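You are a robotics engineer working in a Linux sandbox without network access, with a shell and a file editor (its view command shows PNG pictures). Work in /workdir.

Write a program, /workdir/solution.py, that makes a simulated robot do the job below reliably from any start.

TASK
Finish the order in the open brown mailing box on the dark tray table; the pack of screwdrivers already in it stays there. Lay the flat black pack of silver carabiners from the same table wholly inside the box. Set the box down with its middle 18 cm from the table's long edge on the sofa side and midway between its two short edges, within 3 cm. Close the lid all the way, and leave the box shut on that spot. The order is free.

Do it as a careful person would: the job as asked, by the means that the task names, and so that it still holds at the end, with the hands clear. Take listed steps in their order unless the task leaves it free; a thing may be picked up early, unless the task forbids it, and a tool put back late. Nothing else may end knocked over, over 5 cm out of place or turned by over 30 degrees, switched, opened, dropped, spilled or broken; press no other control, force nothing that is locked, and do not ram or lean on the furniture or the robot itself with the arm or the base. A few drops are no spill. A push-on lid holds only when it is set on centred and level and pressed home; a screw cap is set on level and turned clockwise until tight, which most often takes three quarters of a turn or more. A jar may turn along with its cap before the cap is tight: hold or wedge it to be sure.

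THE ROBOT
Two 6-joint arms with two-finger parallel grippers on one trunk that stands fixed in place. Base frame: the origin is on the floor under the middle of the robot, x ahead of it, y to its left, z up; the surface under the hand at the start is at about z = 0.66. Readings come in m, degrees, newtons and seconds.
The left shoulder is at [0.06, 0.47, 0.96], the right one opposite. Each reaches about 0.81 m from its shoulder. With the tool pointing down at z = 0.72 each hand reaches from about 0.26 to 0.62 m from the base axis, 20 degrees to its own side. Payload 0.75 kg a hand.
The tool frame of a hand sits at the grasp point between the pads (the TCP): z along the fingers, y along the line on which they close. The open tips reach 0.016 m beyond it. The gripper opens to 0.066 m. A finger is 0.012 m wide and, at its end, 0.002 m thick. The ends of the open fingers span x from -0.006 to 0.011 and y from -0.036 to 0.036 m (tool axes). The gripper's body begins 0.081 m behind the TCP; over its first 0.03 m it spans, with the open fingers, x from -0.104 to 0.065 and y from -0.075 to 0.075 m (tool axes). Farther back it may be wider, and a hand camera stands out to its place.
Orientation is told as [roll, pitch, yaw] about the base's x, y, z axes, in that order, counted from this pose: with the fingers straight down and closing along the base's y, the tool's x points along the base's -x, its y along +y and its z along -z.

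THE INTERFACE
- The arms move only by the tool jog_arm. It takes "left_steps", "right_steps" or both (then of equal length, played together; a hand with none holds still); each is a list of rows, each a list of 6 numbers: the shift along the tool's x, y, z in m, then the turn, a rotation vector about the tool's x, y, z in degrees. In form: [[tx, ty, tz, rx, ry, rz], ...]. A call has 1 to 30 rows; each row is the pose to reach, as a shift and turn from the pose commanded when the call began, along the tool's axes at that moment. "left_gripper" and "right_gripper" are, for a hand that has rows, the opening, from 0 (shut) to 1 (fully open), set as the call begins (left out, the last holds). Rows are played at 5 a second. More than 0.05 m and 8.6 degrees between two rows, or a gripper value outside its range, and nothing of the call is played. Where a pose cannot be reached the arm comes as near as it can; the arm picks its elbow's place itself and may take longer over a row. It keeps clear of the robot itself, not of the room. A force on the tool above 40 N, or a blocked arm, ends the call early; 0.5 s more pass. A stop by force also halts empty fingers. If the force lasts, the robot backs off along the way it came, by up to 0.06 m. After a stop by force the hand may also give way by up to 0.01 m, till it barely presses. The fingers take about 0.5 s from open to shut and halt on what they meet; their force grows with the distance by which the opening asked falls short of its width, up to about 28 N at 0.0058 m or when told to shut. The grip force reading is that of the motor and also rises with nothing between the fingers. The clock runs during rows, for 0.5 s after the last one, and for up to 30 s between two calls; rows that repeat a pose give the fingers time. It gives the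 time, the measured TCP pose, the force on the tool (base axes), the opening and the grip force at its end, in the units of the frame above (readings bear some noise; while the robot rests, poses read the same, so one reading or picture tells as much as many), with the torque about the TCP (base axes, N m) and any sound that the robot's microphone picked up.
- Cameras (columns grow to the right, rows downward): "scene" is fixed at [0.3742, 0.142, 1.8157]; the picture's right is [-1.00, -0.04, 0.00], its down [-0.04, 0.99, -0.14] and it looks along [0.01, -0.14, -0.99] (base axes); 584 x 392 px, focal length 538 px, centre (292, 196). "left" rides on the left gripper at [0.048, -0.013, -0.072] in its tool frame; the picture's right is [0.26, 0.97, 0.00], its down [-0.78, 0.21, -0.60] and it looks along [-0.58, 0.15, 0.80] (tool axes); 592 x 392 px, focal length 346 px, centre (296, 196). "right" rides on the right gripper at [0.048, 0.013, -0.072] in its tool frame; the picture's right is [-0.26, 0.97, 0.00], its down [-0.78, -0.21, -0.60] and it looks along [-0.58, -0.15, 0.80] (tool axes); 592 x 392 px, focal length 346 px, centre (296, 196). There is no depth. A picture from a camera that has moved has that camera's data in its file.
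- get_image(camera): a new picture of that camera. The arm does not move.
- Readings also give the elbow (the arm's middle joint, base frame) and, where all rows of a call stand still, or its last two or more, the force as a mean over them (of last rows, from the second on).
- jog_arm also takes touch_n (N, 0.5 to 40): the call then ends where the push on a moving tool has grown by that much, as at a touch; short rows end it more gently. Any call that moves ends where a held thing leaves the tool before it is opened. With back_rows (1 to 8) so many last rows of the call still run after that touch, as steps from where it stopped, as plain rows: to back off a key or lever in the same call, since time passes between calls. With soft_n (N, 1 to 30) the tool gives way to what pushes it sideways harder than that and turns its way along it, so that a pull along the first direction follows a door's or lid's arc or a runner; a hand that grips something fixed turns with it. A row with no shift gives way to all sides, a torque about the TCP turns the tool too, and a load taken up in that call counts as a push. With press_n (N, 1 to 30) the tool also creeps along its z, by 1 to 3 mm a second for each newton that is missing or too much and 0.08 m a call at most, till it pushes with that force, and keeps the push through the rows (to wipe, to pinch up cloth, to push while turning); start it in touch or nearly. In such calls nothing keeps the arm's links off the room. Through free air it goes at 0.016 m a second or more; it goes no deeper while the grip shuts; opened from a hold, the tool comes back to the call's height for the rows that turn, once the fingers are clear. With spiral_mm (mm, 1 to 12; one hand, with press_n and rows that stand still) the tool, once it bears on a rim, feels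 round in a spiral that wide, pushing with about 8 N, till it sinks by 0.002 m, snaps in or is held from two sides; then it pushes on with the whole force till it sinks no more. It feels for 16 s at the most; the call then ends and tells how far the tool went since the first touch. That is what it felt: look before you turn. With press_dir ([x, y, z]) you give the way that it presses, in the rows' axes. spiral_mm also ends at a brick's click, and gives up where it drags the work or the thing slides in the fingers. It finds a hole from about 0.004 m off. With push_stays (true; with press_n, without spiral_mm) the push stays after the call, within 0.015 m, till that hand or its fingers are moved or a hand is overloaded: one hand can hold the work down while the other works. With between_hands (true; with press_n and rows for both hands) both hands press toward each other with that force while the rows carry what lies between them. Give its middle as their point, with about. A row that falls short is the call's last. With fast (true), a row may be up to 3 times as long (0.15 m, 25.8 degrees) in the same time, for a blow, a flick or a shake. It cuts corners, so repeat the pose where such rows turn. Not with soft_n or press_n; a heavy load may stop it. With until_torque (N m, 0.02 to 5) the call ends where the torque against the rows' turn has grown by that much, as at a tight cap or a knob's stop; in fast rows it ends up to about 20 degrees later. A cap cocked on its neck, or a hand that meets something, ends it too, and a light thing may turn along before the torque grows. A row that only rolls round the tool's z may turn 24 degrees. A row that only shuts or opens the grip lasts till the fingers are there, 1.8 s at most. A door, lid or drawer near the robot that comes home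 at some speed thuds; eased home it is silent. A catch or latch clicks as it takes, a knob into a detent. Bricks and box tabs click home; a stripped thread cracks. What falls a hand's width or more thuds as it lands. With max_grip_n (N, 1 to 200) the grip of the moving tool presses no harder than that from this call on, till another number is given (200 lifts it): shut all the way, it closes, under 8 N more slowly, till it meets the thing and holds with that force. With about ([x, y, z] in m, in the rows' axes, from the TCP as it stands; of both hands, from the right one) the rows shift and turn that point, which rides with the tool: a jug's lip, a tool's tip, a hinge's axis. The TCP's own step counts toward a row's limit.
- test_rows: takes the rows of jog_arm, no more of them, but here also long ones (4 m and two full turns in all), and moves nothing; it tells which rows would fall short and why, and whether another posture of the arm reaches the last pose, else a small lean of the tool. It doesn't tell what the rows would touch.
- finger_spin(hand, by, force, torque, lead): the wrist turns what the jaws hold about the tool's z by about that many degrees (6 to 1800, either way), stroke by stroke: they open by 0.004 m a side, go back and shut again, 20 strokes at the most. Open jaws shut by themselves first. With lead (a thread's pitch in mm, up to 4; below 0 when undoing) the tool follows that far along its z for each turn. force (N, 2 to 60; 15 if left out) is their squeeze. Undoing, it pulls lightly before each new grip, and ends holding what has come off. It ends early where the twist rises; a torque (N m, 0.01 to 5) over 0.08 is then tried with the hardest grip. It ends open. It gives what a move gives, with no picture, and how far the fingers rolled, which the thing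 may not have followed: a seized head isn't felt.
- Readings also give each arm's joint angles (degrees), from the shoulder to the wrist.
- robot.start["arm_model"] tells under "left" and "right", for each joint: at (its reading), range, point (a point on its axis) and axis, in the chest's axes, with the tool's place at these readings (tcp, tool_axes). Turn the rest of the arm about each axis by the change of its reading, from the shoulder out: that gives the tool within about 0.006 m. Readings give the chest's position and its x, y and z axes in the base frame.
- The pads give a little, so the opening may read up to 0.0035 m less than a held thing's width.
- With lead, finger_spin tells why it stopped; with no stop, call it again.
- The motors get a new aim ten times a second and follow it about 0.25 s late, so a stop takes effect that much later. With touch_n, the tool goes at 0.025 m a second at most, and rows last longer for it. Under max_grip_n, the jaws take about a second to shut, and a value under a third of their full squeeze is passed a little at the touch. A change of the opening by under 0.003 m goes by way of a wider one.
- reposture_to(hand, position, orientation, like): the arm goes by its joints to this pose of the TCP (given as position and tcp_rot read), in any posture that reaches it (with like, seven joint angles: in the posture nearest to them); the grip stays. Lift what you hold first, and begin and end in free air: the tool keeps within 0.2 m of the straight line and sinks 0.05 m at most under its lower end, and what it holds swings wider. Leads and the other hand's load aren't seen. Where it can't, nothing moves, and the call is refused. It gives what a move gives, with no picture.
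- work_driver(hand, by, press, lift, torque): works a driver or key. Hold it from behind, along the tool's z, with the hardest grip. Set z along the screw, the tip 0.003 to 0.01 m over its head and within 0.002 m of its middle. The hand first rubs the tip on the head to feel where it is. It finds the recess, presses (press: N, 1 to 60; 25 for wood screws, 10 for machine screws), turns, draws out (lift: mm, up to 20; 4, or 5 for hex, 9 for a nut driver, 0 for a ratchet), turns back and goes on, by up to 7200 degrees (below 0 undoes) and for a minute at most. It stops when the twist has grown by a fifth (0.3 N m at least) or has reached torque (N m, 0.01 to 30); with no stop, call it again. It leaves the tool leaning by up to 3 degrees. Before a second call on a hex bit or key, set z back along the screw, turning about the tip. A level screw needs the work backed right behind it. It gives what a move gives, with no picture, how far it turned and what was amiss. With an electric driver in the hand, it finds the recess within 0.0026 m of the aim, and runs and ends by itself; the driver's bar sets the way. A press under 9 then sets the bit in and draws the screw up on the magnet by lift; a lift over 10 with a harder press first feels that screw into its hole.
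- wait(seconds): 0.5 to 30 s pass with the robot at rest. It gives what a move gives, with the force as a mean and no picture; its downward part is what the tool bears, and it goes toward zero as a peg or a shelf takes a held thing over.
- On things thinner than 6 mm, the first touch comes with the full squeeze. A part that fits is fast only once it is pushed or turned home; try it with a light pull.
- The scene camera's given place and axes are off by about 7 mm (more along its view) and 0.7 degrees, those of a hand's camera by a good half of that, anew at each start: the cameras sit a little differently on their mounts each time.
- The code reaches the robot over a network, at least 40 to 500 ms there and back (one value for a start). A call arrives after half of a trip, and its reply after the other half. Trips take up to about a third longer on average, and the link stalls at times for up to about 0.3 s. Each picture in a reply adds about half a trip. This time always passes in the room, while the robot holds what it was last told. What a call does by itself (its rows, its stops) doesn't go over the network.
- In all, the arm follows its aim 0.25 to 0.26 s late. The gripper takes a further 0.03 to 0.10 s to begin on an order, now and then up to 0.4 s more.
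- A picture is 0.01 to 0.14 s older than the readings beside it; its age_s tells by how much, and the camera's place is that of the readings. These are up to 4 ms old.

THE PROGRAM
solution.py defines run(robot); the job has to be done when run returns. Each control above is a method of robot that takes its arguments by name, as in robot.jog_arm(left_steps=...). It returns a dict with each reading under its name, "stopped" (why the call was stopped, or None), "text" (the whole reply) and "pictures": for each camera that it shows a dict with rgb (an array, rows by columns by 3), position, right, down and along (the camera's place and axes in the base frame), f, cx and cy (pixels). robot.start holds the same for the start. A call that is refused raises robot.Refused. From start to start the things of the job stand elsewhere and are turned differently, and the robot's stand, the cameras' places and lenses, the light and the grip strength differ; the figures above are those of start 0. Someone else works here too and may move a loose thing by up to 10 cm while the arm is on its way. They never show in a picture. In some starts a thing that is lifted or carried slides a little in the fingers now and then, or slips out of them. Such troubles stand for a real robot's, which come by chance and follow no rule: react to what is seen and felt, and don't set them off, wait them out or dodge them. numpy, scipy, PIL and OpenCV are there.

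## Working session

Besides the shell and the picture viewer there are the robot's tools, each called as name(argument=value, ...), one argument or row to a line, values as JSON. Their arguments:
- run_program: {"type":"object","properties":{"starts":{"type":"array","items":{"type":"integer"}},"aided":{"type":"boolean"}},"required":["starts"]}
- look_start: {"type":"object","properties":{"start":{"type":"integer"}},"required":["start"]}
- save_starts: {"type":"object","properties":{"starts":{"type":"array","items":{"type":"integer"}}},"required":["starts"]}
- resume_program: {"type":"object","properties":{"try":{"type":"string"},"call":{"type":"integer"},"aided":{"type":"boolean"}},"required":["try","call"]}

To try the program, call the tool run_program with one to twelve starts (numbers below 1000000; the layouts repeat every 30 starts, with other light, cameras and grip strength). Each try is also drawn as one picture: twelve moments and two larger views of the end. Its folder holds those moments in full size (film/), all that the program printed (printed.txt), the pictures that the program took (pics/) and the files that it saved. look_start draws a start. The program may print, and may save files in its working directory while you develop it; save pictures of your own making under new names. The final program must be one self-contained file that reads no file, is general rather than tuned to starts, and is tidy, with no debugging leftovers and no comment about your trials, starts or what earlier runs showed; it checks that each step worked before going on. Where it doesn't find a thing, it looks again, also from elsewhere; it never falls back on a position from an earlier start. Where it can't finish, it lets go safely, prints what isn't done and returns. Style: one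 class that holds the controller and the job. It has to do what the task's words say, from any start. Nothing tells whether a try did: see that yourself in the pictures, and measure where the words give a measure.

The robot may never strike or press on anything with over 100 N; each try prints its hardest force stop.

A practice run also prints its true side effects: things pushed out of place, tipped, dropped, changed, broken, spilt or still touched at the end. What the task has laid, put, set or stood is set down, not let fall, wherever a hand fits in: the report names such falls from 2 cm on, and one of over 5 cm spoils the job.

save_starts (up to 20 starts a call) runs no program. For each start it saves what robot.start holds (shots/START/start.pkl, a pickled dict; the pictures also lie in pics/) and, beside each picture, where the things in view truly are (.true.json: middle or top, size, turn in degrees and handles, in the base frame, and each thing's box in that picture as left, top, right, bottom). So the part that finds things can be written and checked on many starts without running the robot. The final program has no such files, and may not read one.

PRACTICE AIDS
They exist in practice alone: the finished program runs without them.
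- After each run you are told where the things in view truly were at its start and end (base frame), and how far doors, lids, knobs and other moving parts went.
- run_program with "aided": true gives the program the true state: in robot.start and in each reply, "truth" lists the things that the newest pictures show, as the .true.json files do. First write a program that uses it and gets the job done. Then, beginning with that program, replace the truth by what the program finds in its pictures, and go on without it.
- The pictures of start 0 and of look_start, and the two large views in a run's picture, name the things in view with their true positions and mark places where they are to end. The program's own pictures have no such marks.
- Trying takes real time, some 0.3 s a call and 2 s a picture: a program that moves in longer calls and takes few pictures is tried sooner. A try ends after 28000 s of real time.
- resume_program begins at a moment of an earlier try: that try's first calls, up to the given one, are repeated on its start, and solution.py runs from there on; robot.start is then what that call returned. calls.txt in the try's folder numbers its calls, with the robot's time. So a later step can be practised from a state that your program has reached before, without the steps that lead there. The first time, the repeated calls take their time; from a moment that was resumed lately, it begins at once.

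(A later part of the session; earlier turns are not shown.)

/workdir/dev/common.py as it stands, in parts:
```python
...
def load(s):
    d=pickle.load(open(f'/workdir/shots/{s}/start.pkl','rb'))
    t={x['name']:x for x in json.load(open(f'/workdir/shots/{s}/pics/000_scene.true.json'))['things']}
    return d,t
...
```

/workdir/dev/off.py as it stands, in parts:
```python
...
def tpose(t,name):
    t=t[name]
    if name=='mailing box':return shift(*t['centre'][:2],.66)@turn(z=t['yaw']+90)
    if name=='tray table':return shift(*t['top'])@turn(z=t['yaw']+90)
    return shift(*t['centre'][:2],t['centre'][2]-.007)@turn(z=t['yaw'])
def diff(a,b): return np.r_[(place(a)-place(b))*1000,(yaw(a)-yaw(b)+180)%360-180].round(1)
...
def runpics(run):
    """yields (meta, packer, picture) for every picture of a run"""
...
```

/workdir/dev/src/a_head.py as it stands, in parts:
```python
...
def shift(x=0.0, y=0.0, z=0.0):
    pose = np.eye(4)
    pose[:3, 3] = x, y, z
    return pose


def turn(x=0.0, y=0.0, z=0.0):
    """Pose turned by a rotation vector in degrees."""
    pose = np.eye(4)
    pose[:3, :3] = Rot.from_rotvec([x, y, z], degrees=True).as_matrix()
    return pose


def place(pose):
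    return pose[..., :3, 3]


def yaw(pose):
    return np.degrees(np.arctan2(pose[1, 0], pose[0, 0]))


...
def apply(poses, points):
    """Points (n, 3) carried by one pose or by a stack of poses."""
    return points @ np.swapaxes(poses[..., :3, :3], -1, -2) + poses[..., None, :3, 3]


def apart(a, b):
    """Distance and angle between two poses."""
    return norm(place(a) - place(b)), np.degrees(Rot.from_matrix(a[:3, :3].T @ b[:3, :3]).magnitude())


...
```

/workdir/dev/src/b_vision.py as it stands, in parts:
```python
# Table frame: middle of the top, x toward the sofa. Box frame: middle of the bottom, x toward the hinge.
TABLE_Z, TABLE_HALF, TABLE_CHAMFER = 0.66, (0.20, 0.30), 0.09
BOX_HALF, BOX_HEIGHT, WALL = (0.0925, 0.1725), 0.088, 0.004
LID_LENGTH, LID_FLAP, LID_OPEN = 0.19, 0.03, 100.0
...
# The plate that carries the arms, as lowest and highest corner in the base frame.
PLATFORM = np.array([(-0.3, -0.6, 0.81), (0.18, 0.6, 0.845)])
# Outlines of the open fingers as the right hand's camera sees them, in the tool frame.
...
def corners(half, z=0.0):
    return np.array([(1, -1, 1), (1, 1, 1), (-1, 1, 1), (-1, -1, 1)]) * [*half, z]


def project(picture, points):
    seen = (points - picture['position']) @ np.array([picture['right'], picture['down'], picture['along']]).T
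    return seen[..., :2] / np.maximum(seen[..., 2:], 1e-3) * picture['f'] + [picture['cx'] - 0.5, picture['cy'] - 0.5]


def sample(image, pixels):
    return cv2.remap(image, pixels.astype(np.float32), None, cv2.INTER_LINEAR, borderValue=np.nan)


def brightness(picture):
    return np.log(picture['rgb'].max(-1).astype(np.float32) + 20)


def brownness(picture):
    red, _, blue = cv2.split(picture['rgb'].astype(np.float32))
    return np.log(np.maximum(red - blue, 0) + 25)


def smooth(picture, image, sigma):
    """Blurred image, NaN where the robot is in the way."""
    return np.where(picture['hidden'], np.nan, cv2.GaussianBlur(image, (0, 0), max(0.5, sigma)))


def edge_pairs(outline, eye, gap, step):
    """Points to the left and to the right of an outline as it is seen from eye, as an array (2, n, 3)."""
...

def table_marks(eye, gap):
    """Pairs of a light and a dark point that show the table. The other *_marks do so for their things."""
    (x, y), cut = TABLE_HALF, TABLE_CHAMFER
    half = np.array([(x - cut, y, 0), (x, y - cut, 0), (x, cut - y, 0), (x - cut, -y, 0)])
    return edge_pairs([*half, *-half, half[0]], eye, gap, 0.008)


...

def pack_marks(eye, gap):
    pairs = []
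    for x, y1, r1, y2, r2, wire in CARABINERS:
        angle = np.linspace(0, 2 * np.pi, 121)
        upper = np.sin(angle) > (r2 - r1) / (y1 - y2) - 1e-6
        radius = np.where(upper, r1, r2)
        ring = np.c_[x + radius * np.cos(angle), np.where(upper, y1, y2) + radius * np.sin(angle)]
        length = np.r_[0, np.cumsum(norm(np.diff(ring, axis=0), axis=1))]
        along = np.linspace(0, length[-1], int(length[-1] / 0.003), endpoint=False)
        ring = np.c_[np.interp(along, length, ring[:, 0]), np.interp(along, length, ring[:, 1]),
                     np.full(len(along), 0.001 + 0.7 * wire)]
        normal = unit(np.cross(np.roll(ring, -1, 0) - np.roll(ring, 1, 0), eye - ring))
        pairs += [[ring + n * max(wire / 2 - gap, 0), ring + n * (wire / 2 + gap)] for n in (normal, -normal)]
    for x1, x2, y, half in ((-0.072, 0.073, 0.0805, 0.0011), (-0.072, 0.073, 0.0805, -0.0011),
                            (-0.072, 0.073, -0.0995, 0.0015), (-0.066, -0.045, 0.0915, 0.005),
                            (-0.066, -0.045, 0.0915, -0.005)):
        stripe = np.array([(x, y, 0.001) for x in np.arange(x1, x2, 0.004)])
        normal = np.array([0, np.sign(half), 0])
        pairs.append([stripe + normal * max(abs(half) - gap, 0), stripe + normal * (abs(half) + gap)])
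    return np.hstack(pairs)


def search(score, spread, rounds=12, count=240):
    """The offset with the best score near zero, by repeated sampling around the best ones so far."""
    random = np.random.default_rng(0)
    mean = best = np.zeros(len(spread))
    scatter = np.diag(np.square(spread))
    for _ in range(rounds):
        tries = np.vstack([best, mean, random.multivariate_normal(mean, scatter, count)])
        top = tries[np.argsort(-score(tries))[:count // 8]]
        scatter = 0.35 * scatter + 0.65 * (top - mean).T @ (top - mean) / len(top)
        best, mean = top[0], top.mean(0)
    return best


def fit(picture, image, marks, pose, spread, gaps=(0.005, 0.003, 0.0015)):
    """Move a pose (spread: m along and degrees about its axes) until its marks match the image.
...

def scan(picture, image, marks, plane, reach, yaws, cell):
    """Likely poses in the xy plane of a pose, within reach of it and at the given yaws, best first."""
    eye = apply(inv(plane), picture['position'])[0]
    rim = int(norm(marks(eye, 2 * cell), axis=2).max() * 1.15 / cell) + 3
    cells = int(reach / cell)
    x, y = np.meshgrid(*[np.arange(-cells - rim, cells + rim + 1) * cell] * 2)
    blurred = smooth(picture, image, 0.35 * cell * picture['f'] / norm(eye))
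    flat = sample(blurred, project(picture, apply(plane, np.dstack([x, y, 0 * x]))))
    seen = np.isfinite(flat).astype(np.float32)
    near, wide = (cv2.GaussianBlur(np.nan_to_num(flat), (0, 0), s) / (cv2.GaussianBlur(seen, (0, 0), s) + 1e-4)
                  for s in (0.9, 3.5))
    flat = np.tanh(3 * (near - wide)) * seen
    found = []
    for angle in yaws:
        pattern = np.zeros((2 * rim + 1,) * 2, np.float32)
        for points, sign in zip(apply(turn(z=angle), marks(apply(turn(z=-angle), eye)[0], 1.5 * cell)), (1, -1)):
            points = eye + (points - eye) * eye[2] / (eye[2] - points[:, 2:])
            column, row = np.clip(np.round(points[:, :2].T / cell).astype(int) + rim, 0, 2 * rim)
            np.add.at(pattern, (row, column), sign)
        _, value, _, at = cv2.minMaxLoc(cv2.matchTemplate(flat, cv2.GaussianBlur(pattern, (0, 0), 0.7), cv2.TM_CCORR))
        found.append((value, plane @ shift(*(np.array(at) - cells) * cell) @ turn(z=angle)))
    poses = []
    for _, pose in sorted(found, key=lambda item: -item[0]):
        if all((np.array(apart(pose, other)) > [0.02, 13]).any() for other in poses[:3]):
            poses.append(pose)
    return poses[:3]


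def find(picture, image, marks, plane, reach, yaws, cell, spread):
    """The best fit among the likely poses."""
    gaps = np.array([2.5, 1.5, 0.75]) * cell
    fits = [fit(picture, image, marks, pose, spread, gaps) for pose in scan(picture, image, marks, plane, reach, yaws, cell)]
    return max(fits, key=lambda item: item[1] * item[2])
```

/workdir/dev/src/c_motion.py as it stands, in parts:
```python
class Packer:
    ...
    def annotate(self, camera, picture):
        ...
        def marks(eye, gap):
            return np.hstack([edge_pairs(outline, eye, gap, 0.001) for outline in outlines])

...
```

View /tmp/m.png

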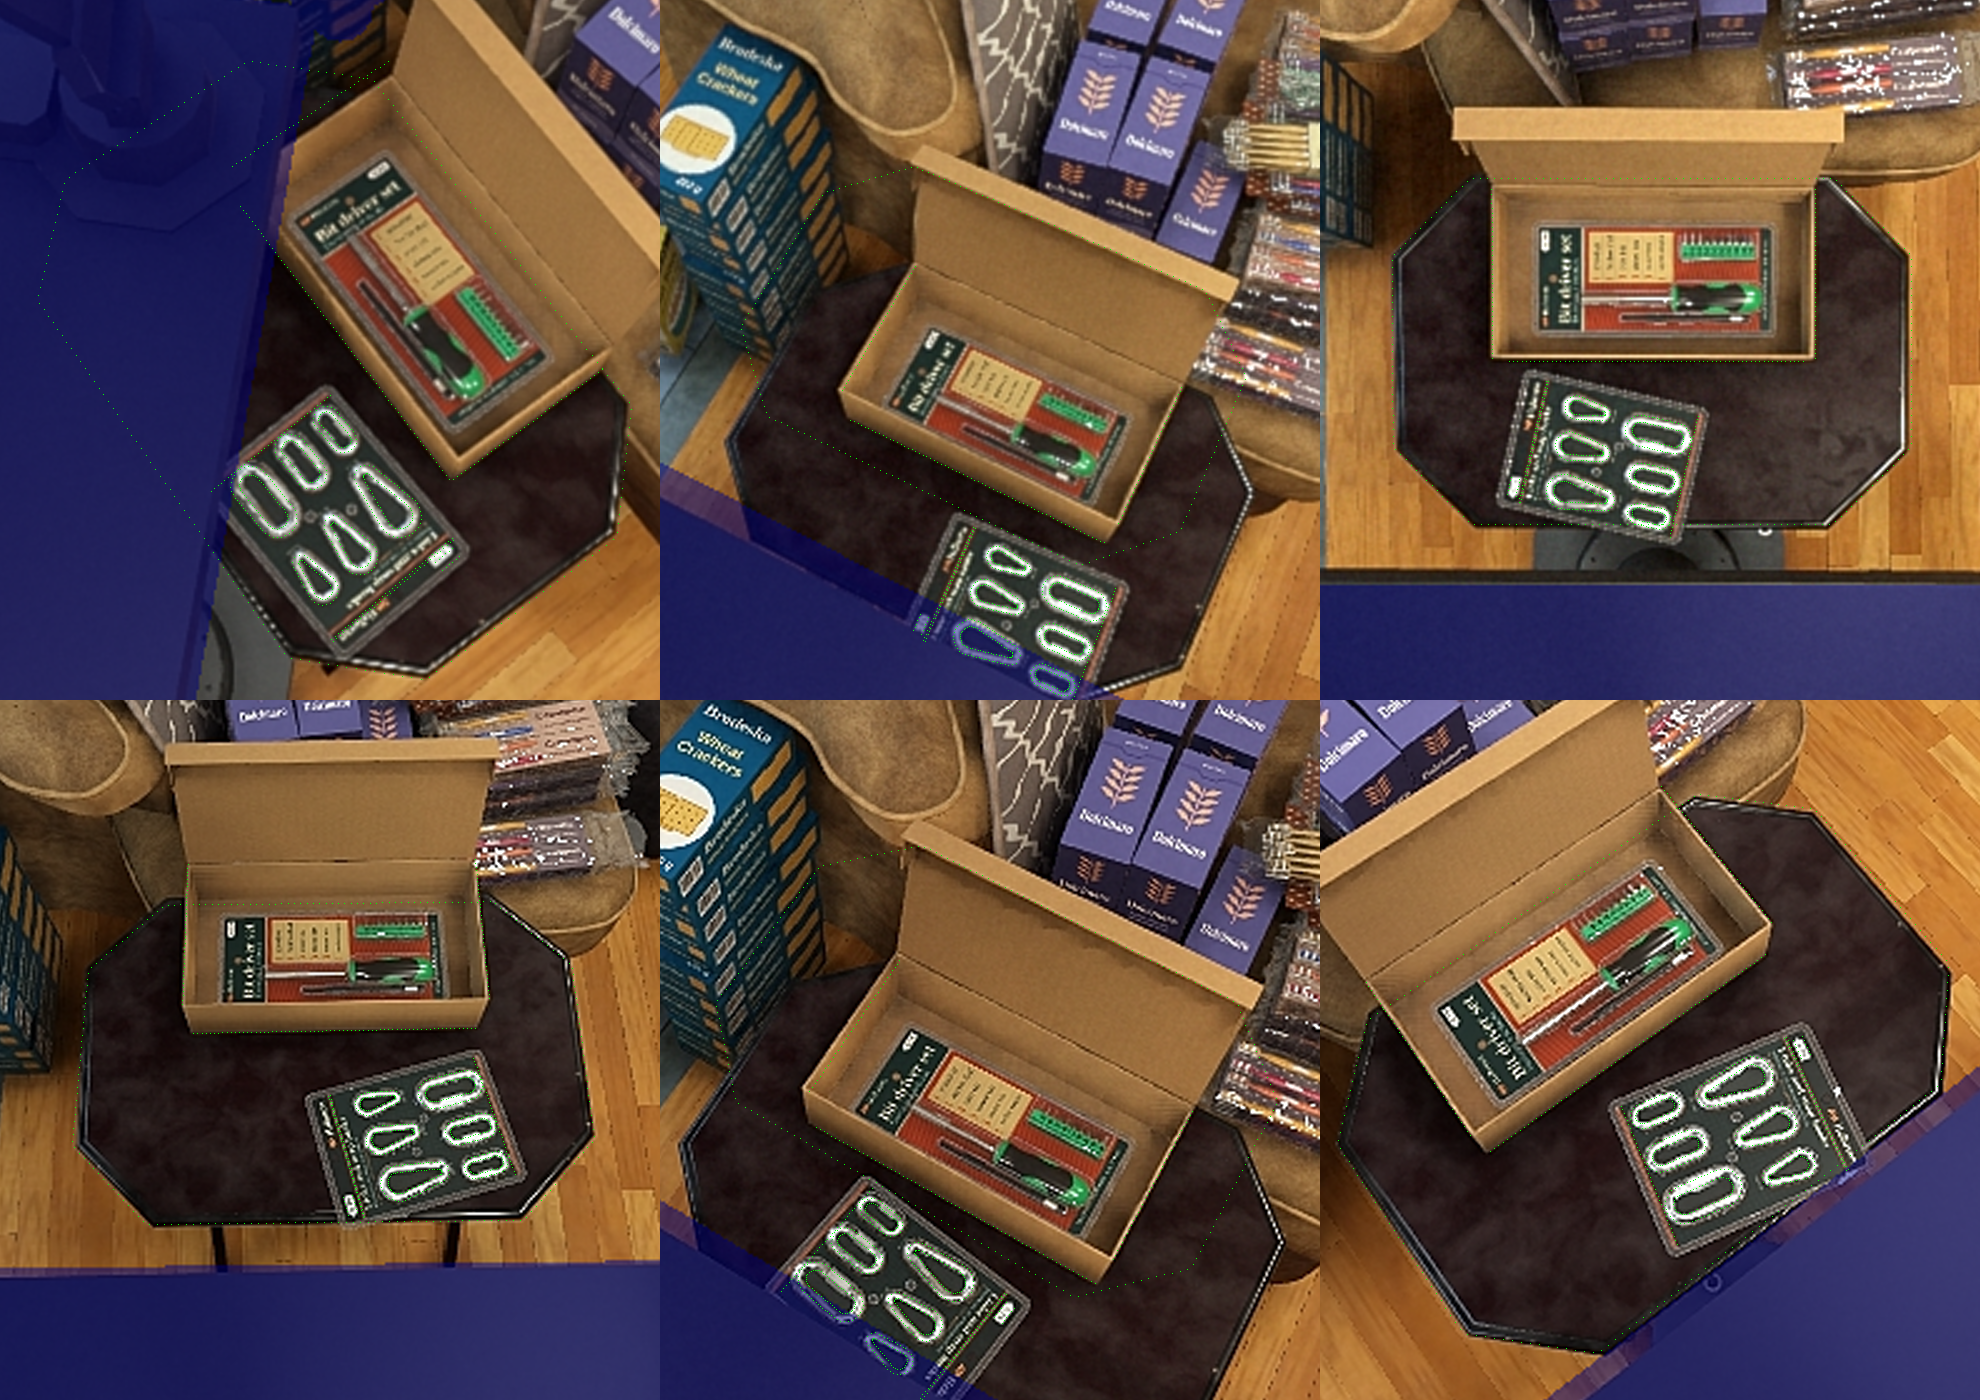

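```bash
cd /workdir/dev; python - <<'E'
s=open('src/b_vision.py').read()
s=s.replace('''def brownness(picture):''','''def lightness(picture):
    """Low for things as dark as the table, high for all others; thin highlights are left out."""
    image = cv2.morphologyEx(brightness(picture), cv2.MORPH_OPEN, np.ones((3, 3)))
    return 0.5 * np.tanh(3 * (image - np.percentile(image[~picture['hidden']], 75) + 0.6))


def brownness(picture):''')
s=s.replace('''def table_marks(eye, gap):
    """Pairs of a light and a dark point that show the table. The other *_marks do so for their things."""
''','''def platform_marks(eye, gap):
    """Pairs of a light and a dark point that show the platform. The other *_marks do so for their things."""
    (_, y1, low), (x, y2, high) = PLATFORM
    z = low if eye[0] > x else high
    return edge_pairs(np.array([(x, y2, z), (x, y1, z)]), eye, gap, 0.008)


def table_marks(eye, gap):
''')
s=s.replace("(-0.3, -0.6, 0.81), (0.18, 0.6, 0.845)","(-0.3, -0.6, 0.815), (0.18, 0.6, 0.835)")
s=s.replace("def scan(picture, image, marks, plane, reach, yaws, cell):","def scan(picture, image, marks, plane, reach, yaws, cell):")
s=s.replace('''                  for s in (0.9, 3.5))
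    flat = np.tanh(3 * (near - wide)) * seen''','''                  for s in (0.9, 3.5))
    flat = np.tanh(3 * (near - wide)) * seen''')
open('src/b_vision.py','w').write(s)
E
cat > t6.py <<'E'
from off import *
T=[];rows=[]
def cases():
    for run in sorted(glob.glob('../runs/01[23]_*')):
        m,b,p=next(runpics(run));yield m['start'],m['layout'],p
    for s in range(40):
        d,t=load(s);b=Packer(types.SimpleNamespace(start=d));yield s,t,b.annotate('scene',d['pictures']['scene'])
for s,t,p in cases():
    pl=fit(dict(p,hidden=False),brownness(p),platform_marks,np.eye(4),(.015,0,0,0,0,1),(.015,.006,.002))
    tab0=find(p,lightness(p),table_marks,shift(.4,0,TABLE_Z),.45,range(-90,90,4),.012,(.01,.01,0,0,0,2))
    box=find(p,brownness(p),box_marks,tab0[0],.22,range(-45,46,3),.003,(.006,.006,0,0,0,2))
    h=p['hidden'].astype(np.uint8);pts=np.vstack([corners(np.add(BOX_HALF,.008),z) for z in(0,BOX_HEIGHT)]+[corners((.02,.18),.28)+[.11,0,0]])
    cv2.fillConvexPoly(h,cv2.convexHull(project(p,apply(box[0],pts)).astype(np.int32)),1);q=dict(p,hidden=h>0)
    tab=fit(q,lightness(p),table_marks,tab0[0],(.01,.01,.008,0,0,2),(.012,.006,.003))
    box=fit(p,brownness(p),box_marks,shift(z=tab[0][2,3]-.66)@box[0],(.006,.006,0,0,0,1),(.008,.004,.002))
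    e=diff(tab[0],tpose(t,'tray table'));k=(tab[0][2,3]-.66)/(p['position'][2]-.66)
    ex=(diff(box[0],tpose(t,'mailing box'))[0]-1000*k*(p['position'][0]-.42))
    print(s,'c',diff(tab0[0],tpose(t,'tray table')),np.array(tab0[1:]).round(2),'f',e,np.array(tab[1:]).round(2),'box',(diff(box[0],tpose(t,'mailing box'))-e)[[0,1,3]],np.array(box[1:]).round(2),'plat %.0f %.0f yaw %.1f %.1f slope %.2f sc %.2f'%(ex,ex-pl[0][0,3]*1000,e[3],e[3]-yaw(pl[0]),(p['position'][0]-.18)/(p['position'][2]-.83),pl[1]))
E
python t6.py | tr -s ' '
```

```text
101 c [-6.7 5.6 0. -2.2] [0.46 0.61] f [-16.6 -1.9 40.9 0.4] [0.71 0.34] box [ 3.7 -3.4 -0.6] [0.61 0.8 ] plat -10 5 yaw 0.4 0.2 slope 0.13 sc 0.66
90 c [-9.9 0.6 0. -0.3] [0.5 1. ] f [-8.2 -1.2 -4.9 0.2] [0.51 0.72] box [-1.6 -0.2 -0.1] [0.78 1. ] plat -10 -10 yaw 0.2 -0.1 slope 0.31 sc 0.63
93 c [ -6.1 -14.9 0. -1.1] [0.52 1. ] f [ -5. -15.4 -11.1 -0. ] [0.57 0.74] box [6.3 0.7 0.1] [0.8 1. ] plat 1 -3 yaw -0.0 -0.2 slope 0.16 sc 0.61
100 c [ 6.2 -3.3 0. -1.4] [0.5 0.74] f [ 3.1 -3.1 -7.4 0.2] [0.59 0.5 ] box [ 2.1 0.2 -0.7] [0.75 1. ] plat 3 3 yaw 0.2 0.7 slope -0.19 sc 0.61
102 c [-4.4 -1.6 0. -0.6] [0.52 1. ] f [ 1. -2.7 -6.6 0.9] [0.56 0.73] box [-0.1 0.3 -0.8] [0.78 1. ] plat 1 -9 yaw 0.9 0.7 slope 0.31 sc 0.42
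103 c [-21.2 -29. 0. -0.3] [0.52 1. ] f [-20.4 -29.3 4.2 -0.6] [0.52 0.76] box [-1.5 2.1 0.7] [0.75 1. ] plat -22 -2 yaw -0.6 -1.2 slope 0.20 sc 0.49
104 c [-8.4 -1.5 0. -0.6] [0.55 1. ] f [-7. -0.6 5.5 0.1] [0.59 0.73] box [0.1 0.4 0.3] [0.89 1. ] plat -7 1 yaw 0.1 -1.9 slope 0.25 sc 0.44
91 c [-1.7 -3.5 0. 0.7] [0.46 0.74] f [-6.3 -3.7 7.2 1. ] [0.52 0.48] box [ 1.8 1.9 -0.4] [0.68 1. ] plat -2 8 yaw 1.0 0.1 slope -0.15 sc 0.44
92 c [-16. -5.1 0. 0.1] [0.46 0.72] f [-21.6 -5.2 1.1 0.6] [0.55 0.46] box [ 2.4 0.7 -0.6] [0.7 1. ] plat -19 5 yaw 0.6 0.3 slope -0.13 sc 0.56
94 c [10.6 3.7 0. -0.5] [0.52 1. ] f [ 7.7 2.4 -0.6 0. ] [0.58 0.73] box [ 0.5 -0.9 -0.2] [0.84 1. ] plat 8 -1 yaw 0.0 -0.5 slope 0.22 sc 0.50
95 c [ -3.2 -10.4 0. 2.2] [0.59 1. ] f [-1. -9.4 -4.2 1.1] [0.64 0.75] box [ 9.9 2.8 -0.6] [0.75 1. ] plat 8 5 yaw 1.1 0.7 slope -0.12 sc 0.71
96 c [-8.1 -1.9 0. 0.1] [0.45 0.72] f [-10.6 -1.7 -15.5 0.3] [0.61 0.46] box [ 3.3 1.4 -0.5] [0.81 1. ] plat -13 -2 yaw 0.3 0.4 slope -0.17 sc 0.30
97 c [-3.9 27.1 0. 0.2] [0.55 0.85] f [ -9.8 24.8 -14.2 0.4] [0.68 0.56] box [ 3. -2.7 -0.3] [0.8 1. ] plat -10 -1 yaw 0.4 0.5 slope -0.03 sc 0.80
98 c [-5.9 -6.5 0. -0.6] [0.53 1. ] f [-4.8 -4.1 22.4 -0. ] [0.61 0.75] box [-0.8 1. 0.5] [0.82 1. ] plat -6 -3 yaw -0.0 -1.0 slope 0.29 sc 0.47
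99 c [21.4 14.8 0. -0.2] [0.56 1. ] f [21.5 13.7 6.4 -0.8] [0.62 0.72] box [-5.2 -0.9 0.9] [0.84 1. ] plat 16 -8 yaw -0.8 -1.4 slope 0.35 sc 0.46
0 c [ 202.1 -133.4 0. 7.9] [0.25 0.79] f [ 204.6 -126.4 -1.5 5.3] [0.19 0.66] box [-195.2 129.1 -4.9] [0.69 0.71] plat 9 -11 yaw 5.3 9.0 slope 0.20 sc 0.35
1 c [452.8 343.4 0. -81.3] [0.31 0.67] f [467. 351.7 -32.9 -81.6] [0.29 0.57] box [ 68.9 199.5 -15.6] [0.5 0.48] plat 526 528 yaw -81.6 -81.4 slope -0.11 sc 0.62
2 c [-9.3 -0.8 0. -2.7] [0.4 0.61] f [-11.5 -2.9 21.5 -1.6] [0.44 0.34] box [7.7 7.1 1.3] [0.69 0.69] plat -3 -7 yaw -1.6 -2.1 slope 0.22 sc 0.44
3 c [-172.8 -4.8 0. -1.7] [0.66 0.36] f [-103.5 -43. -221.6 -0.1] [0.52 0.2 ] box [-90.9 210.6 4.7] [0.08 0.69] plat -266 -253 yaw -0.1 -0.6 slope -0.12 sc 0.44
4 c [140.8 -94.1 0. -79. ] [0.27 0.8 ] f [ 138. -123.2 -32.3 -89.8] [0.23 0.48] box [-60.6 191.3 0.5] [0.49 0.94] plat 76 79 yaw -89.8 -89.9 slope 0.19 sc 0.32
5 c [ -0.5 -16.8 0. -0.8] [0.51 0.77] f [ -5.5 -14.3 -19.3 0.6] [0.69 0.5 ] box [ 0.9 5.1 -0.9] [0.79 0.9 ] plat -5 -6 yaw 0.6 0.5 slope 0.24 sc 0.31
6 c [ 0.2 1.4 0. -2.6] [0.4 0.65] f [-6.3 2.4 21.9 -0.5] [0.53 0.39] box [ 2.3 1.6 -0.1] [0.8 0.55] plat -2 -2 yaw -0.5 0.8 slope 0.15 sc 0.46
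7 c [ 3. -7. 0. 0.] [0.48 0.6 ] f [ 3.6 -8.1 -3.4 0.4] [0.59 0.34] box [-2.5 2.4 -0.2] [0.83 0.9 ] plat 1 1 yaw 0.4 -1.0 slope 0.19 sc 0.37
8 c [124. -49.4 0. 80.8] [0.23 0.7 ] f [120.9 -58.5 65.2 73. ] [0.16 0.53] box [-41.1 -0.7 16.9] [0.41 1. ] plat 79 82 yaw 73.0 70.9 slope 0.25 sc 0.32
9 c [-0.6 0. 0. -1.5] [0.59 0.73] f [-1.6 0.8 -1. -0.6] [0.7 0.45] box [ 0.2 -1.9 0.4] [0.85 0.73] plat -1 -2 yaw -0.6 -2.0 slope 0.25 sc 0.51
10 c [454.7 322.3 0. -83. ] [0.4 0.66] f [466.8 324.9 -10.1 -83.7] [0.39 0.49] box [-254.7 20. 33.1] [0.22 1. ] plat 212 224 yaw -83.7 -85.0 slope 0.18 sc 0.35
11 c [-6.8 -6.8 0. 4.8] [0.52 0.56] f [-0.7 4.3 46.8 0.8] [0.69 0.36] box [ 2.1 -4.2 -0.7] [0.87 0.7 ] plat 2 0 yaw 0.8 -0.7 slope 0.21 sc 0.50
12 c [-9.6 4.8 0. -1.6] [0.51 0.73] f [-1.9 4.8 -7.7 -0.5] [0.6 0.49] box [-3.1 -1.2 0. ] [0.8 1. ] plat -5 -37 yaw -0.5 -3.8 slope 0.31 sc 0.31
13 c [-14.4 17.2 0. 0.5] [0.48 0.83] f [-11.4 14.1 7.8 -0. ] [0.54 0.57] box [-0.7 -2.1 -0.2] [0.8 1. ] plat -13 -14 yaw -0.0 0.5 slope 0.32 sc 0.36
14 c [238.3 -13.3 0. 1.4] [0.25 0.86] f [254.9 15.8 -34.3 8.6] [0.22 0.66] box [-244.7 -10.3 -9.3] [0.81 0.71] plat 8 5 yaw 8.6 8.1 slope 0.16 sc 0.31
15 c [401. 315.5 0. -82.9] [0.32 0.67] f [354.4 302.4 8.4 -89.2] [0.28 0.41] box [ 150.9 -111.3 30.5] [0.26 0.74] plat 508 508 yaw -89.2 -88.2 slope -0.23 sc 0.43
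16 c [-20.4 5.6 0. 0.8] [0.47 0.65] f [-21.7 2.6 -4. 1.9] [0.57 0.39] box [ 8.4 2. -1.7] [0.76 0.76] plat -14 2 yaw 1.9 1.7 slope 0.18 sc 0.27
17 c [ 8.8 5.3 0. -0. ] [0.52 0.53] f [ 2.5 3.1 0.7 -0.1] [0.57 0.44] box [ 4.2 -103. -0.2] [0.61 0.43] plat 7 5 yaw -0.1 0.1 slope -0.09 sc 0.67
18 c [ 67. 251.2 0. -34.5] [0.34 0.67] f [ 65.7 259.2 0.4 -37.5] [0.24 0.51] box [ -69. -269.1 37.8] [0.64 0.53] plat -3 3 yaw -37.5 -36.9 slope 0.01 sc 0.70
19 c [-14.6 -4.1 0. -1.2] [0.65 0.81] f [-14.1 -4.9 -3.1 -1.3] [0.77 0.54] box [ 0.2 -0.6 0.7] [0.84 0.9 ] plat -14 -28 yaw -1.3 -3.6 slope 0.30 sc 0.38
20 c [7.9 3.3 0. 0.8] [0.64 0.86] f [7.9 1.2 5.9 0.9] [0.74 0.61] box [-1.2 0.9 -0.8] [0.85 1. ] plat 6 -9 yaw 0.9 1.0 slope 0.32 sc 0.49
21 c [ 15.6 -20.5 0. -0.3] [0.47 0.61] f [ 8.8 -17.4 11.6 -0.2] [0.69 0.35] box [-1. 1.6 0.2] [0.91 0.85] plat 8 9 yaw -0.2 -1.3 slope 0.19 sc 0.34
22 c [440.7 311.3 0. -83.4] [0.34 0.69] f [432.1 309.8 -6.7 -82.2] [0.28 0.61] box [ 37.7 204.7 -13.5] [0.41 0.57] plat 468 473 yaw -82.2 -82.7 slope -0.15 sc 0.41
23 c [13.3 0.3 0. -1.8] [0.48 0.61] f [ 5.9 1.9 10.7 -0.9] [0.7 0.35] box [-1.4 -2. -0.2] [0.89 0.87] plat 5 4 yaw -0.9 -0.7 slope 0.20 sc 0.30
24 c [ -0.8 -15.1 0. 0.6] [0.64 0.78] f [ -1.5 -12. -10.4 1.1] [0.8 0.53] box [ 0.2 2.9 -1. ] [0.81 1. ] plat -1 -13 yaw 1.1 1.4 slope 0.31 sc 0.47
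25 c [-207. 5.9 0. -0.9] [0.55 0.38] f [-180.7 -14.7 -86.4 -0. ] [0.5 0.18] box [-17.9 225.3 -2.7] [0.44 0.43] plat -232 -220 yaw -0.0 -0.3 slope -0.20 sc 0.50
26 c [ 77.8 248.4 0. -39.4] [0.31 0.79] f [ 68.4 258.7 -45.3 -34.5] [0.26 0.63] box [ -33.7 -264.2 34.7] [0.6 0.44] plat 28 36 yaw -34.5 -34.2 slope 0.06 sc 0.49
27 c [ 9.6 7.2 0. -0.2] [0.53 0.8 ] f [10.9 5.6 -1.2 0.3] [0.63 0.56] box [ 1.2 -0.9 0.5] [0.86 1. ] plat 12 1 yaw 0.3 0.8 slope 0.26 sc 0.33
28 c [1.9 6.8 0. 0.1] [0.52 0.8 ] f [ 5.4 5.7 -6.9 0.6] [0.59 0.55] box [-7.1 -2.2 -1.2] [0.8 1. ] plat -1 -26 yaw 0.6 3.1 slope 0.29 sc 0.37
29 c [143.2 -90. 0. -80.4] [0.28 0.83] f [ 139.3 -110.7 22.1 -90.2] [0.26 0.54] box [-50.6 165.5 -1.1] [0.47 1. ] plat 89 77 yaw -90.2 -90.3 slope 0.23 sc 0.30
30 c [-19.5 5.9 0. -0. ] [0.57 0.84] f [-18.9 2. -9.7 -0.8] [0.62 0.58] box [-0.1 -3.2 0.6] [0.72 0.77] plat -20 -2 yaw -0.8 -0.7 slope 0.11 sc 0.66
31 c [376.8 304.2 0. -80.9] [0.28 0.78] f [ 631.3 350.3 -356.1 -81.7] [0.22 0.81] box [-558.5 84.9 14. ] [0.23 0.45] plat -7 1 yaw -81.7 -81.7 slope -0.02 sc 0.57
32 c [15.6 -7.8 0. -1.5] [0.45 0.79] f [10.6 -4.5 16.1 0.9] [0.57 0.52] box [-4.1 -1. 0.2] [0.83 0.7 ] plat 6 -3 yaw 0.9 0.5 slope 0.26 sc 0.30
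33 c [-10.5 11.1 0. -3. ] [0.57 0.72] f [-7.6 13.5 4.1 -2.1] [0.63 0.47] box [ 0.8 -3.6 1.3] [0.78 0.71] plat -6 -0 yaw -2.1 -0.9 slope 0.13 sc 0.46
34 c [204.5 193.6 0. 10.6] [0.31 0.63] f [161.1 159.7 90.3 8.1] [0.28 0.42] box [-189.4 -159.2 -7.7] [0.76 0.42] plat -0 8 yaw 8.1 7.4 slope -0.11 sc 0.63
35 c [-1.8 -2.3 0. 1.5] [0.53 0.54] f [ 5. -5. -56. 1.1] [0.75 0.37] box [ 18.7 -87.1 -0.3] [0.66 0.5 ] plat 9 6 yaw 1.1 0.4 slope -0.05 sc 0.63
36 c [ 4.7 -5.5 0. -1.4] [0.73 0.27] f [ -3.6 -6.4 -10.1 0.1] [0.86 0.23] box [ 5.6 -2.2 0.2] [0.69 0.39] plat -2 1 yaw 0.1 0.5 slope -0.18 sc 0.36
37 c [ 2. -24.6 0. 3.8] [0.44 0.72] f [ -0.7 -21.2 7.5 2.1] [0.6 0.45] box [-0.4 3.4 -2.3] [0.78 0.59] plat -0 7 yaw 2.1 2.2 slope 0.09 sc 0.30
38 c [ -7.7 -16.5 0. 3.3] [0.47 0.67] f [ -9.6 -16.3 -11.7 2.7] [0.58 0.52] box [-1.4 8.7 -2.8] [0.8 0.42] plat -12 3 yaw 2.7 2.5 slope 0.13 sc 0.31
39 c [210.3 179.4 0. 3.3] [0.29 0.82] f [172.5 148.4 68.8 6.2] [0.3 0.5] box [-187.6 -174.8 -6.7] [0.86 0.55] plat -5 1 yaw 6.2 6.8 slope 0.07 sc 0.53
```

```bash
cd /workdir/dev; python - <<'E'
s=open('src/b_vision.py').read()
s=s.replace("(-0.3, -0.6, 0.815), (0.18, 0.6, 0.835)","(-0.3, -0.6, 0.773), (0.18, 0.6, 0.833)")
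s=s.replace("TABLE_Z, TABLE_HALF, TABLE_CHAMFER = 0.66, (0.20, 0.30), 0.09\n","""TABLE_Z, TABLE_HALF, TABLE_THICKNESS = 0.66, (0.20, 0.30), 0.02
TABLE_OUTLINE = np.array([(x * side, y * side, 0) for side in (1, -1)
                          for x, y in ((0.11, -0.3), (0.2, -0.21), (0.2, 0.21), (0.11, 0.3))])
""")
i=s.index('def platform_marks');j=s.index('def pack_marks')
s=s[:i]+'''def silhouette(outline, height, sides, eye, gap):
    """Points just inside and just outside the silhouette of some sides of an upright prism."""
    pairs = []
    for side in sides:
        ends = np.roll(outline, -side, 0)[:2]
        turned_away = np.cross(ends[1] - ends[0], eye - ends[0])[2] > 0
        pairs.append(edge_pairs(ends + [0, 0, height * turned_away], eye, gap, 0.006))
    return np.hstack(pairs)


def platform_marks(eye, gap):
    """Pairs of a light and a dark point that show the platform. The other *_marks do so for their things."""
    low, high = PLATFORM
    outline = np.where(corners((1, 1)) > 0, high, low)
    return silhouette(outline, high[2] - low[2], [0], eye, gap)[::-1]


def table_marks(eye, gap):
    return silhouette(TABLE_OUTLINE - [0, 0, TABLE_THICKNESS], TABLE_THICKNESS, range(8), eye, gap)[::-1]


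def box_marks(eye, gap):
    return silhouette(corners(BOX_HALF), BOX_HEIGHT, range(1, 4), eye, gap)


def shut_box_marks(eye, gap):
    return silhouette(corners(BOX_HALF), BOX_HEIGHT + WALL, range(4), eye, gap)


'''+s[j:]
i=s.index('def scan(')
s=s[:i]+'''def top_view(picture, image, plane, cells, cell):
    """The image laid onto the xy plane of a pose, so many cells to each side of it."""
    x, y = np.meshgrid(*[np.arange(-cells, cells + 1) * cell] * 2)
    blurred = smooth(picture, image, 0.35 * cell * picture['f'] / norm(picture['position'] - place(plane)))
    return sample(blurred, project(picture, apply(plane, np.dstack([x, y, 0 * x]))))


def matches(view, pattern, plane, yaws, cell):
    """The three distinct poses at which pattern(yaw) matches a top view best."""
    found = []
    for angle in yaws:
        values = cv2.matchTemplate(view, pattern(angle), cv2.TM_CCORR)
        _, value, _, at = cv2.minMaxLoc(values)
        found.append((value, plane @ shift(*(np.array(at) - len(values) // 2) * cell) @ turn(z=angle)))
    poses = []
    for _, pose in sorted(found, key=lambda item: -item[0]):
        if len(poses) < 3 and all((np.array(apart(pose, other)) > [0.02, 13]).any() for other in poses):
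            poses.append(pose)
    return poses


def best(fits):
    return max(fits, key=lambda item: item[1] * item[2])


def find(picture, image, marks, plane, reach, yaws, cell, spread):
    """The best fit of a thing that lies in the xy plane of a pose, within reach of it."""
    eye = apply(inv(plane), picture['position'])[0]
    rim = int(norm(marks(eye, 2 * cell), axis=2).max() * 1.15 / cell) + 3
    view = top_view(picture, image, plane, int(reach / cell) + rim, cell)
    seen = np.isfinite(view).astype(np.float32)
    near, wide = (cv2.GaussianBlur(np.nan_to_num(view), (0, 0), s) / (cv2.GaussianBlur(seen, (0, 0), s) + 1e-4)
                  for s in (0.9, 3.5))

    def pattern(angle):
        cells = np.zeros((2 * rim + 1,) * 2, np.float32)
        for points, sign in zip(apply(turn(z=angle), marks(apply(turn(z=-angle), eye)[0], 1.5 * cell)), (1, -1)):
            points = eye + (points - eye) * eye[2] / (eye[2] - points[:, 2:])
            column, row = np.clip(np.round(points[:, :2].T / cell).astype(int) + rim, 0, 2 * rim)
            np.add.at(cells, (row, column), sign)
        return cv2.GaussianBlur(cells, (0, 0), 0.7)

    poses = matches(np.tanh(3 * (near - wide)) * seen, pattern, plane, yaws, cell)
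    return best(fit(picture, image, marks, pose, spread, np.array([2.5, 1.5, 0.75]) * cell) for pose in poses)


def find_table(picture):
    """The dark patch that has the shape of the table, with x along the short axis and away from the robot."""
    plane, cell, image = shift(0.4, 0, TABLE_Z), 0.01, lightness(picture)

    def pattern(angle):
        cells = np.zeros((91, 91), np.float32)
        outline = [np.round(apply(turn(z=angle), TABLE_OUTLINE)[:, :2] / cell + 45).astype(np.int32)]
        return cv2.fillPoly(cv2.polylines(cells, outline, True, -3, 8), outline, 1)

    darkness = np.nan_to_num(0.4 - top_view(picture, image, plane, 95, cell))
    poses = matches(darkness, pattern, plane, range(-90, 90, 3), cell)
    return best(fit(picture, image, table_marks, pose, (0.01, 0.01, 0, 0, 0, 2), (0.02, 0.01)) for pose in poses)

'''
s=s.replace("mean = best = np.zeros","mean = leader = np.zeros").replace("np.vstack([best, mean,","np.vstack([leader, mean,").replace("best, mean = top[0]","leader, mean = top[0]").replace("    return best\n","    return leader\n")
open('src/b_vision.py','w').write(s)
s=open('t6.py').read()
s=s.replace("find(p,lightness(p),table_marks,shift(.4,0,TABLE_Z),.45,range(-90,90,4),.012,(.01,.01,0,0,0,2))","find_table(p)").replace("'c',diff(tab0[0],tpose(t,'tray table')),np.array(tab0[1:]).round(2),'f',","round(tab0[1],2),")
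s=s.replace("'plat %.0f %.0f yaw %.1f %.1f slope %.2f sc %.2f'%(ex,ex-pl[0][0,3]*1000,e[3],e[3]-yaw(pl[0]),","'plat %.0f %.0f slope %.2f sc %.2f'%(ex,ex-pl[0][0,3]*1000,")
open('t6.py','w').write(s)
E
python t6.py | tr -s ' '
```

```text
101 0.35 [ -15.5 -141.3 40.2 -90.3] [0.42 0.44] box [-69.8 8.2 0. ] [0.58 0.48] plat -82 -61 slope 0.13 sc 0.66
90 0.51 [-8.3 -1.3 -4.8 -0.1] [0.51 0.72] box [-1.4 -0.1 0.2] [0.78 1. ] plat -9 3 slope 0.31 sc 0.62
93 0.52 [ -4.9 -15.6 -11. -0.1] [0.57 0.74] box [6.1 0.8 0.1] [0.8 1. ] plat 0 3 slope 0.16 sc 0.61
100 0.26 [ 64.1 223.4 34.8 -29.4] [0.22 0.65] box [ -72.8 -230. 28.7] [0.64 1. ] plat 3 3 slope -0.19 sc 0.61
102 0.52 [ 1.2 -2.5 -6.3 0.9] [0.56 0.74] box [-0.4 0.1 -0.8] [0.78 1. ] plat 1 3 slope 0.31 sc 0.43
103 0.52 [-20.6 -29.3 4.3 -0.5] [0.52 0.76] box [-1.4 2.2 0.6] [0.75 1. ] plat -22 7 slope 0.20 sc 0.49
104 0.55 [-6.8 -0.7 5.6 -0.1] [0.59 0.73] box [-0.1 0.5 0.5] [0.89 1. ] plat -7 11 slope 0.25 sc 0.43
91 0.46 [-5.7 -3.4 8.5 1.1] [0.51 0.48] box [ 0.8 1.6 -0.5] [0.69 1. ] plat -2 7 slope -0.15 sc 0.44
92 0.55 [ 738.3 -734.4 -291.7 -81.6] [0.31 0.38] box [-45.9 298.2 -0.9] [0.15 1. ] plat 598 622 slope -0.13 sc 0.56
94 0.52 [ 7.7 2.4 -0.6 0.1] [0.58 0.73] box [ 0.6 -0.9 -0.2] [0.84 1. ] plat 8 8 slope 0.22 sc 0.51
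95 0.6 [ 0.9 -7.7 5.6 0.8] [0.69 0.75] box [ 4.1 1.1 -0.3] [0.78 1. ] plat 7 4 slope -0.12 sc 0.72
96 0.45 [ -9.7 -1.4 -15.5 0.5] [0.63 0.45] box [ 2.5 1.2 -0.6] [0.81 1. ] plat -13 -3 slope -0.17 sc 0.30
97 0.6 [ -9.4 24.7 -13.8 0.3] [0.74 0.51] box [ 2.6 -2.7 -0.2] [0.8 1. ] plat -10 -1 slope -0.03 sc 0.81
98 0.55 [-4.7 -4.2 22.2 -0.1] [0.61 0.75] box [-0.9 1. 0.6] [0.82 1. ] plat -6 10 slope 0.29 sc 0.47
99 0.57 [21.3 13.6 6.4 -0.7] [0.62 0.72] box [-5. -0.7 0.8] [0.84 1. ] plat 16 5 slope 0.35 sc 0.47
0 0.17 [369.3 220.1 -32.4 54.3] [0.08 0.36] box [-335.4 -142.7 35. ] [0.33 0.79] plat 33 19 slope 0.20 sc 0.34
1 0.32 [ 548.9 -653.4 -85.9 6.7] [0.28 0.55] box [ -3.4 278.9 3.6] [0.13 1. ] plat 519 521 slope -0.11 sc 0.62
2 0.41 [-11.5 -2.5 22.1 -1.8] [0.45 0.34] box [7.6 6.9 1.7] [0.68 0.69] plat -3 2 slope 0.22 sc 0.44
3 0.7 [-10.9 -4. -21.4 0.8] [0.87 0.26] box [ 9.1 -94.8 -1.1] [0.69 0.53] plat -9 4 slope -0.12 sc 0.44
4 0.2 [246.5 183.2 0.2 41.1] [0.12 0.7 ] box [-248.6 -36.4 -42.2] [0.52 0.8 ] plat -2 9 slope 0.19 sc 0.32
5 0.35 [ 77.1 326.1 -54.9 -45. ] [0.2 0.13] box [ -78.8 -222.4 45.1] [0.32 0.91] plat -2 6 slope 0.24 sc 0.32
6 0.18 [ 316.1 143.3 -122.8 47.2] [0.08 0.49] box [-204.8 -207.8 51.5] [0.31 0.92] plat 101 107 slope 0.15 sc 0.46
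7 0.17 [337.7 184.6 -9.5 63.7] [0.07 0.35] box [-171.1 -199.7 29.3] [0.25 1. ] plat 166 174 slope 0.19 sc 0.37
8 0.39 [-47.2 -44. -17.7 83.5] [0.28 0.19] box [64.1 33.8 6.5] [0.31 1. ] plat 17 30 slope 0.25 sc 0.32
9 0.59 [-1.4 1.1 -0.8 -0.7] [0.69 0.46] box [-0.6 -2.2 0.7] [0.85 0.73] plat -2 8 slope 0.25 sc 0.51
10 0.38 [190.7 474.4 -56.8 -26.3] [0.22 0.46] box [-299.8 16. 28.2] [0.66 0.38] plat -112 -91 slope 0.18 sc 0.34
11 0.35 [ -8.6 -131.6 52.8 -95.5] [0.31 0.48] box [-55.1 9.7 5.8] [0.52 0.58] plat -64 -56 slope 0.21 sc 0.50
12 0.52 [-2. 4.8 -7.7 -0.4] [0.6 0.49] box [-3. -1.2 -0.1] [0.8 1. ] plat -5 -25 slope 0.31 sc 0.31
13 0.48 [-11.6 14.1 8. -0.1] [0.55 0.58] box [-0.5 -2.1 -0.1] [0.8 1. ] plat -13 -0 slope 0.32 sc 0.37
14 0.42 [106.6 366.3 -38. -45.6] [0.19 0.24] box [ -92.8 -220.3 43.5] [0.46 0.76] plat 11 15 slope 0.16 sc 0.31
15 0.68 [-44.6 -10. -70.8 27.1] [0.53 0.07] box [-145.5 178.8 -24.6] [0.44 0.43] plat -216 -217 slope -0.23 sc 0.43
16 0.35 [132.9 489.3 -40.7 -45.2] [0.36 0.35] box [-141.5 -179.2 -44.3] [0.34 0.99] plat -11 12 slope 0.18 sc 0.25
17 0.49 [-113.4 21.9 -20.7 -46.2] [0.44 0.25] box [ 83.3 -44.6 -35.1] [0.24 0.9 ] plat -36 -38 slope -0.09 sc 0.67
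18 0.36 [163.7 464.7 32.5 -19.8] [0.24 0.36] box [ 9.9 86.2 20.3] [0.46 0.68] plat 180 188 slope 0.01 sc 0.72
19 0.65 [-13.9 -5. -2.8 -1.3] [0.77 0.54] box [-0.1 -0.6 0.7] [0.85 0.9 ] plat -14 -15 slope 0.30 sc 0.37
20 0.65 [7.6 1.2 5. 1. ] [0.75 0.6 ] box [-1. 1. -0.8] [0.84 1. ] plat 6 3 slope 0.32 sc 0.49
21 0.28 [197.8 487.7 20.9 -22.3] [0.18 0.56] box [105.9 151.1 28.5] [0.47 0.62] plat 305 313 slope 0.19 sc 0.34
22 0.6 [ -3. -17.6 -17.1 -0.8] [0.86 0.16] box [ 86.8 -93.1 -0.6] [0.26 0.59] plat 79 83 slope -0.15 sc 0.41
23 0.26 [202. 527.4 -69.1 -2.2] [0.17 0.63] box [146. 114.2 5.8] [0.45 0.7 ] plat 345 353 slope 0.20 sc 0.30
24 0.64 [ -1.2 -11.8 -9.9 1.2] [0.79 0.53] box [ 0. 2.7 -1.1] [0.82 1. ] plat -1 -1 slope 0.31 sc 0.47
25 0.32 [-52.4 176.8 -51.7 -15.4] [0.24 0.2 ] box [-136. 22.2 15.5] [0.4 0.46] plat -209 -196 slope -0.20 sc 0.50
26 0.26 [231.9 546.8 -78.6 -20.7] [0.21 0.48] box [ 17.4 108.5 11.3] [0.28 1. ] plat 237 248 slope 0.06 sc 0.51
27 0.53 [11.4 5.5 1. 0.3] [0.64 0.55] box [ 0.5 -0.6 0.5] [0.87 1. ] plat 12 11 slope 0.26 sc 0.32
28 0.52 [ 5.3 5.9 -7.3 0.8] [0.6 0.54] box [-7.1 -2.3 -1.3] [0.8 1. ] plat -2 -15 slope 0.29 sc 0.38
29 0.2 [ 85.5 219.9 -46.6 -40.3] [0.15 0.58] box [ -73.3 -228.7 39.8] [0.67 0.92] plat 12 6 slope 0.23 sc 0.30
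30 0.27 [112.8 399.1 30.3 -40.2] [0.15 0.46] box [-232.1 62.7 40.5] [0.47 0.55] plat -117 -94 slope 0.11 sc 0.65
31 0.49 [ 548.3 -653.6 -26.4 7.7] [0.33 0.49] box [ 33.1 218.9 3.8] [0.25 0.79] plat 575 583 slope -0.02 sc 0.57
32 0.47 [-79.8 -80.8 45.6 -89.3] [0.18 0.21] box [ 115.1 -141.9 0.3] [0.26 0.95] plat 35 36 slope 0.26 sc 0.31
33 0.41 [143.7 458.1 4.6 -38.4] [0.19 0.6 ] box [-282.7 44.3 38.9] [0.57 0.45] plat -139 -127 slope 0.13 sc 0.46
34 0.57 [ -4.8 1.5 -16.3 0.7] [0.92 0.22] box [ 7.7 -6.5 -0.4] [0.75 0.46] plat -2 6 slope -0.11 sc 0.63
35 0.24 [ 505.2 -475.5 -2.3 9.1] [0.25 0.48] box [-49.6 275.2 -4.2] [0.43 1. ] plat 455 452 slope -0.05 sc 0.63
36 0.45 [ 687.9 -594. -68.2 -107. ] [0.24 0.36] box [-302.4 70. 17.8] [0.06 0.97] plat 361 363 slope -0.18 sc 0.35
37 0.34 [ 68.8 287.7 26.4 -37.6] [0.25 0.35] box [ -42.2 -229. -51.9] [0.51 0.9 ] plat 30 42 slope 0.09 sc 0.31
38 0.35 [ 75.5 183.2 29.1 -44.5] [0.43 0.38] box [ -91. -206.9 44.6] [0.77 0.42] plat -12 8 slope 0.13 sc 0.30
39 0.22 [-74.6 -61.9 14.2 62.8] [0.17 0.2 ] box [100.7 25.5 27.2] [0.46 0.84] plat 28 37 slope 0.07 sc 0.52
```

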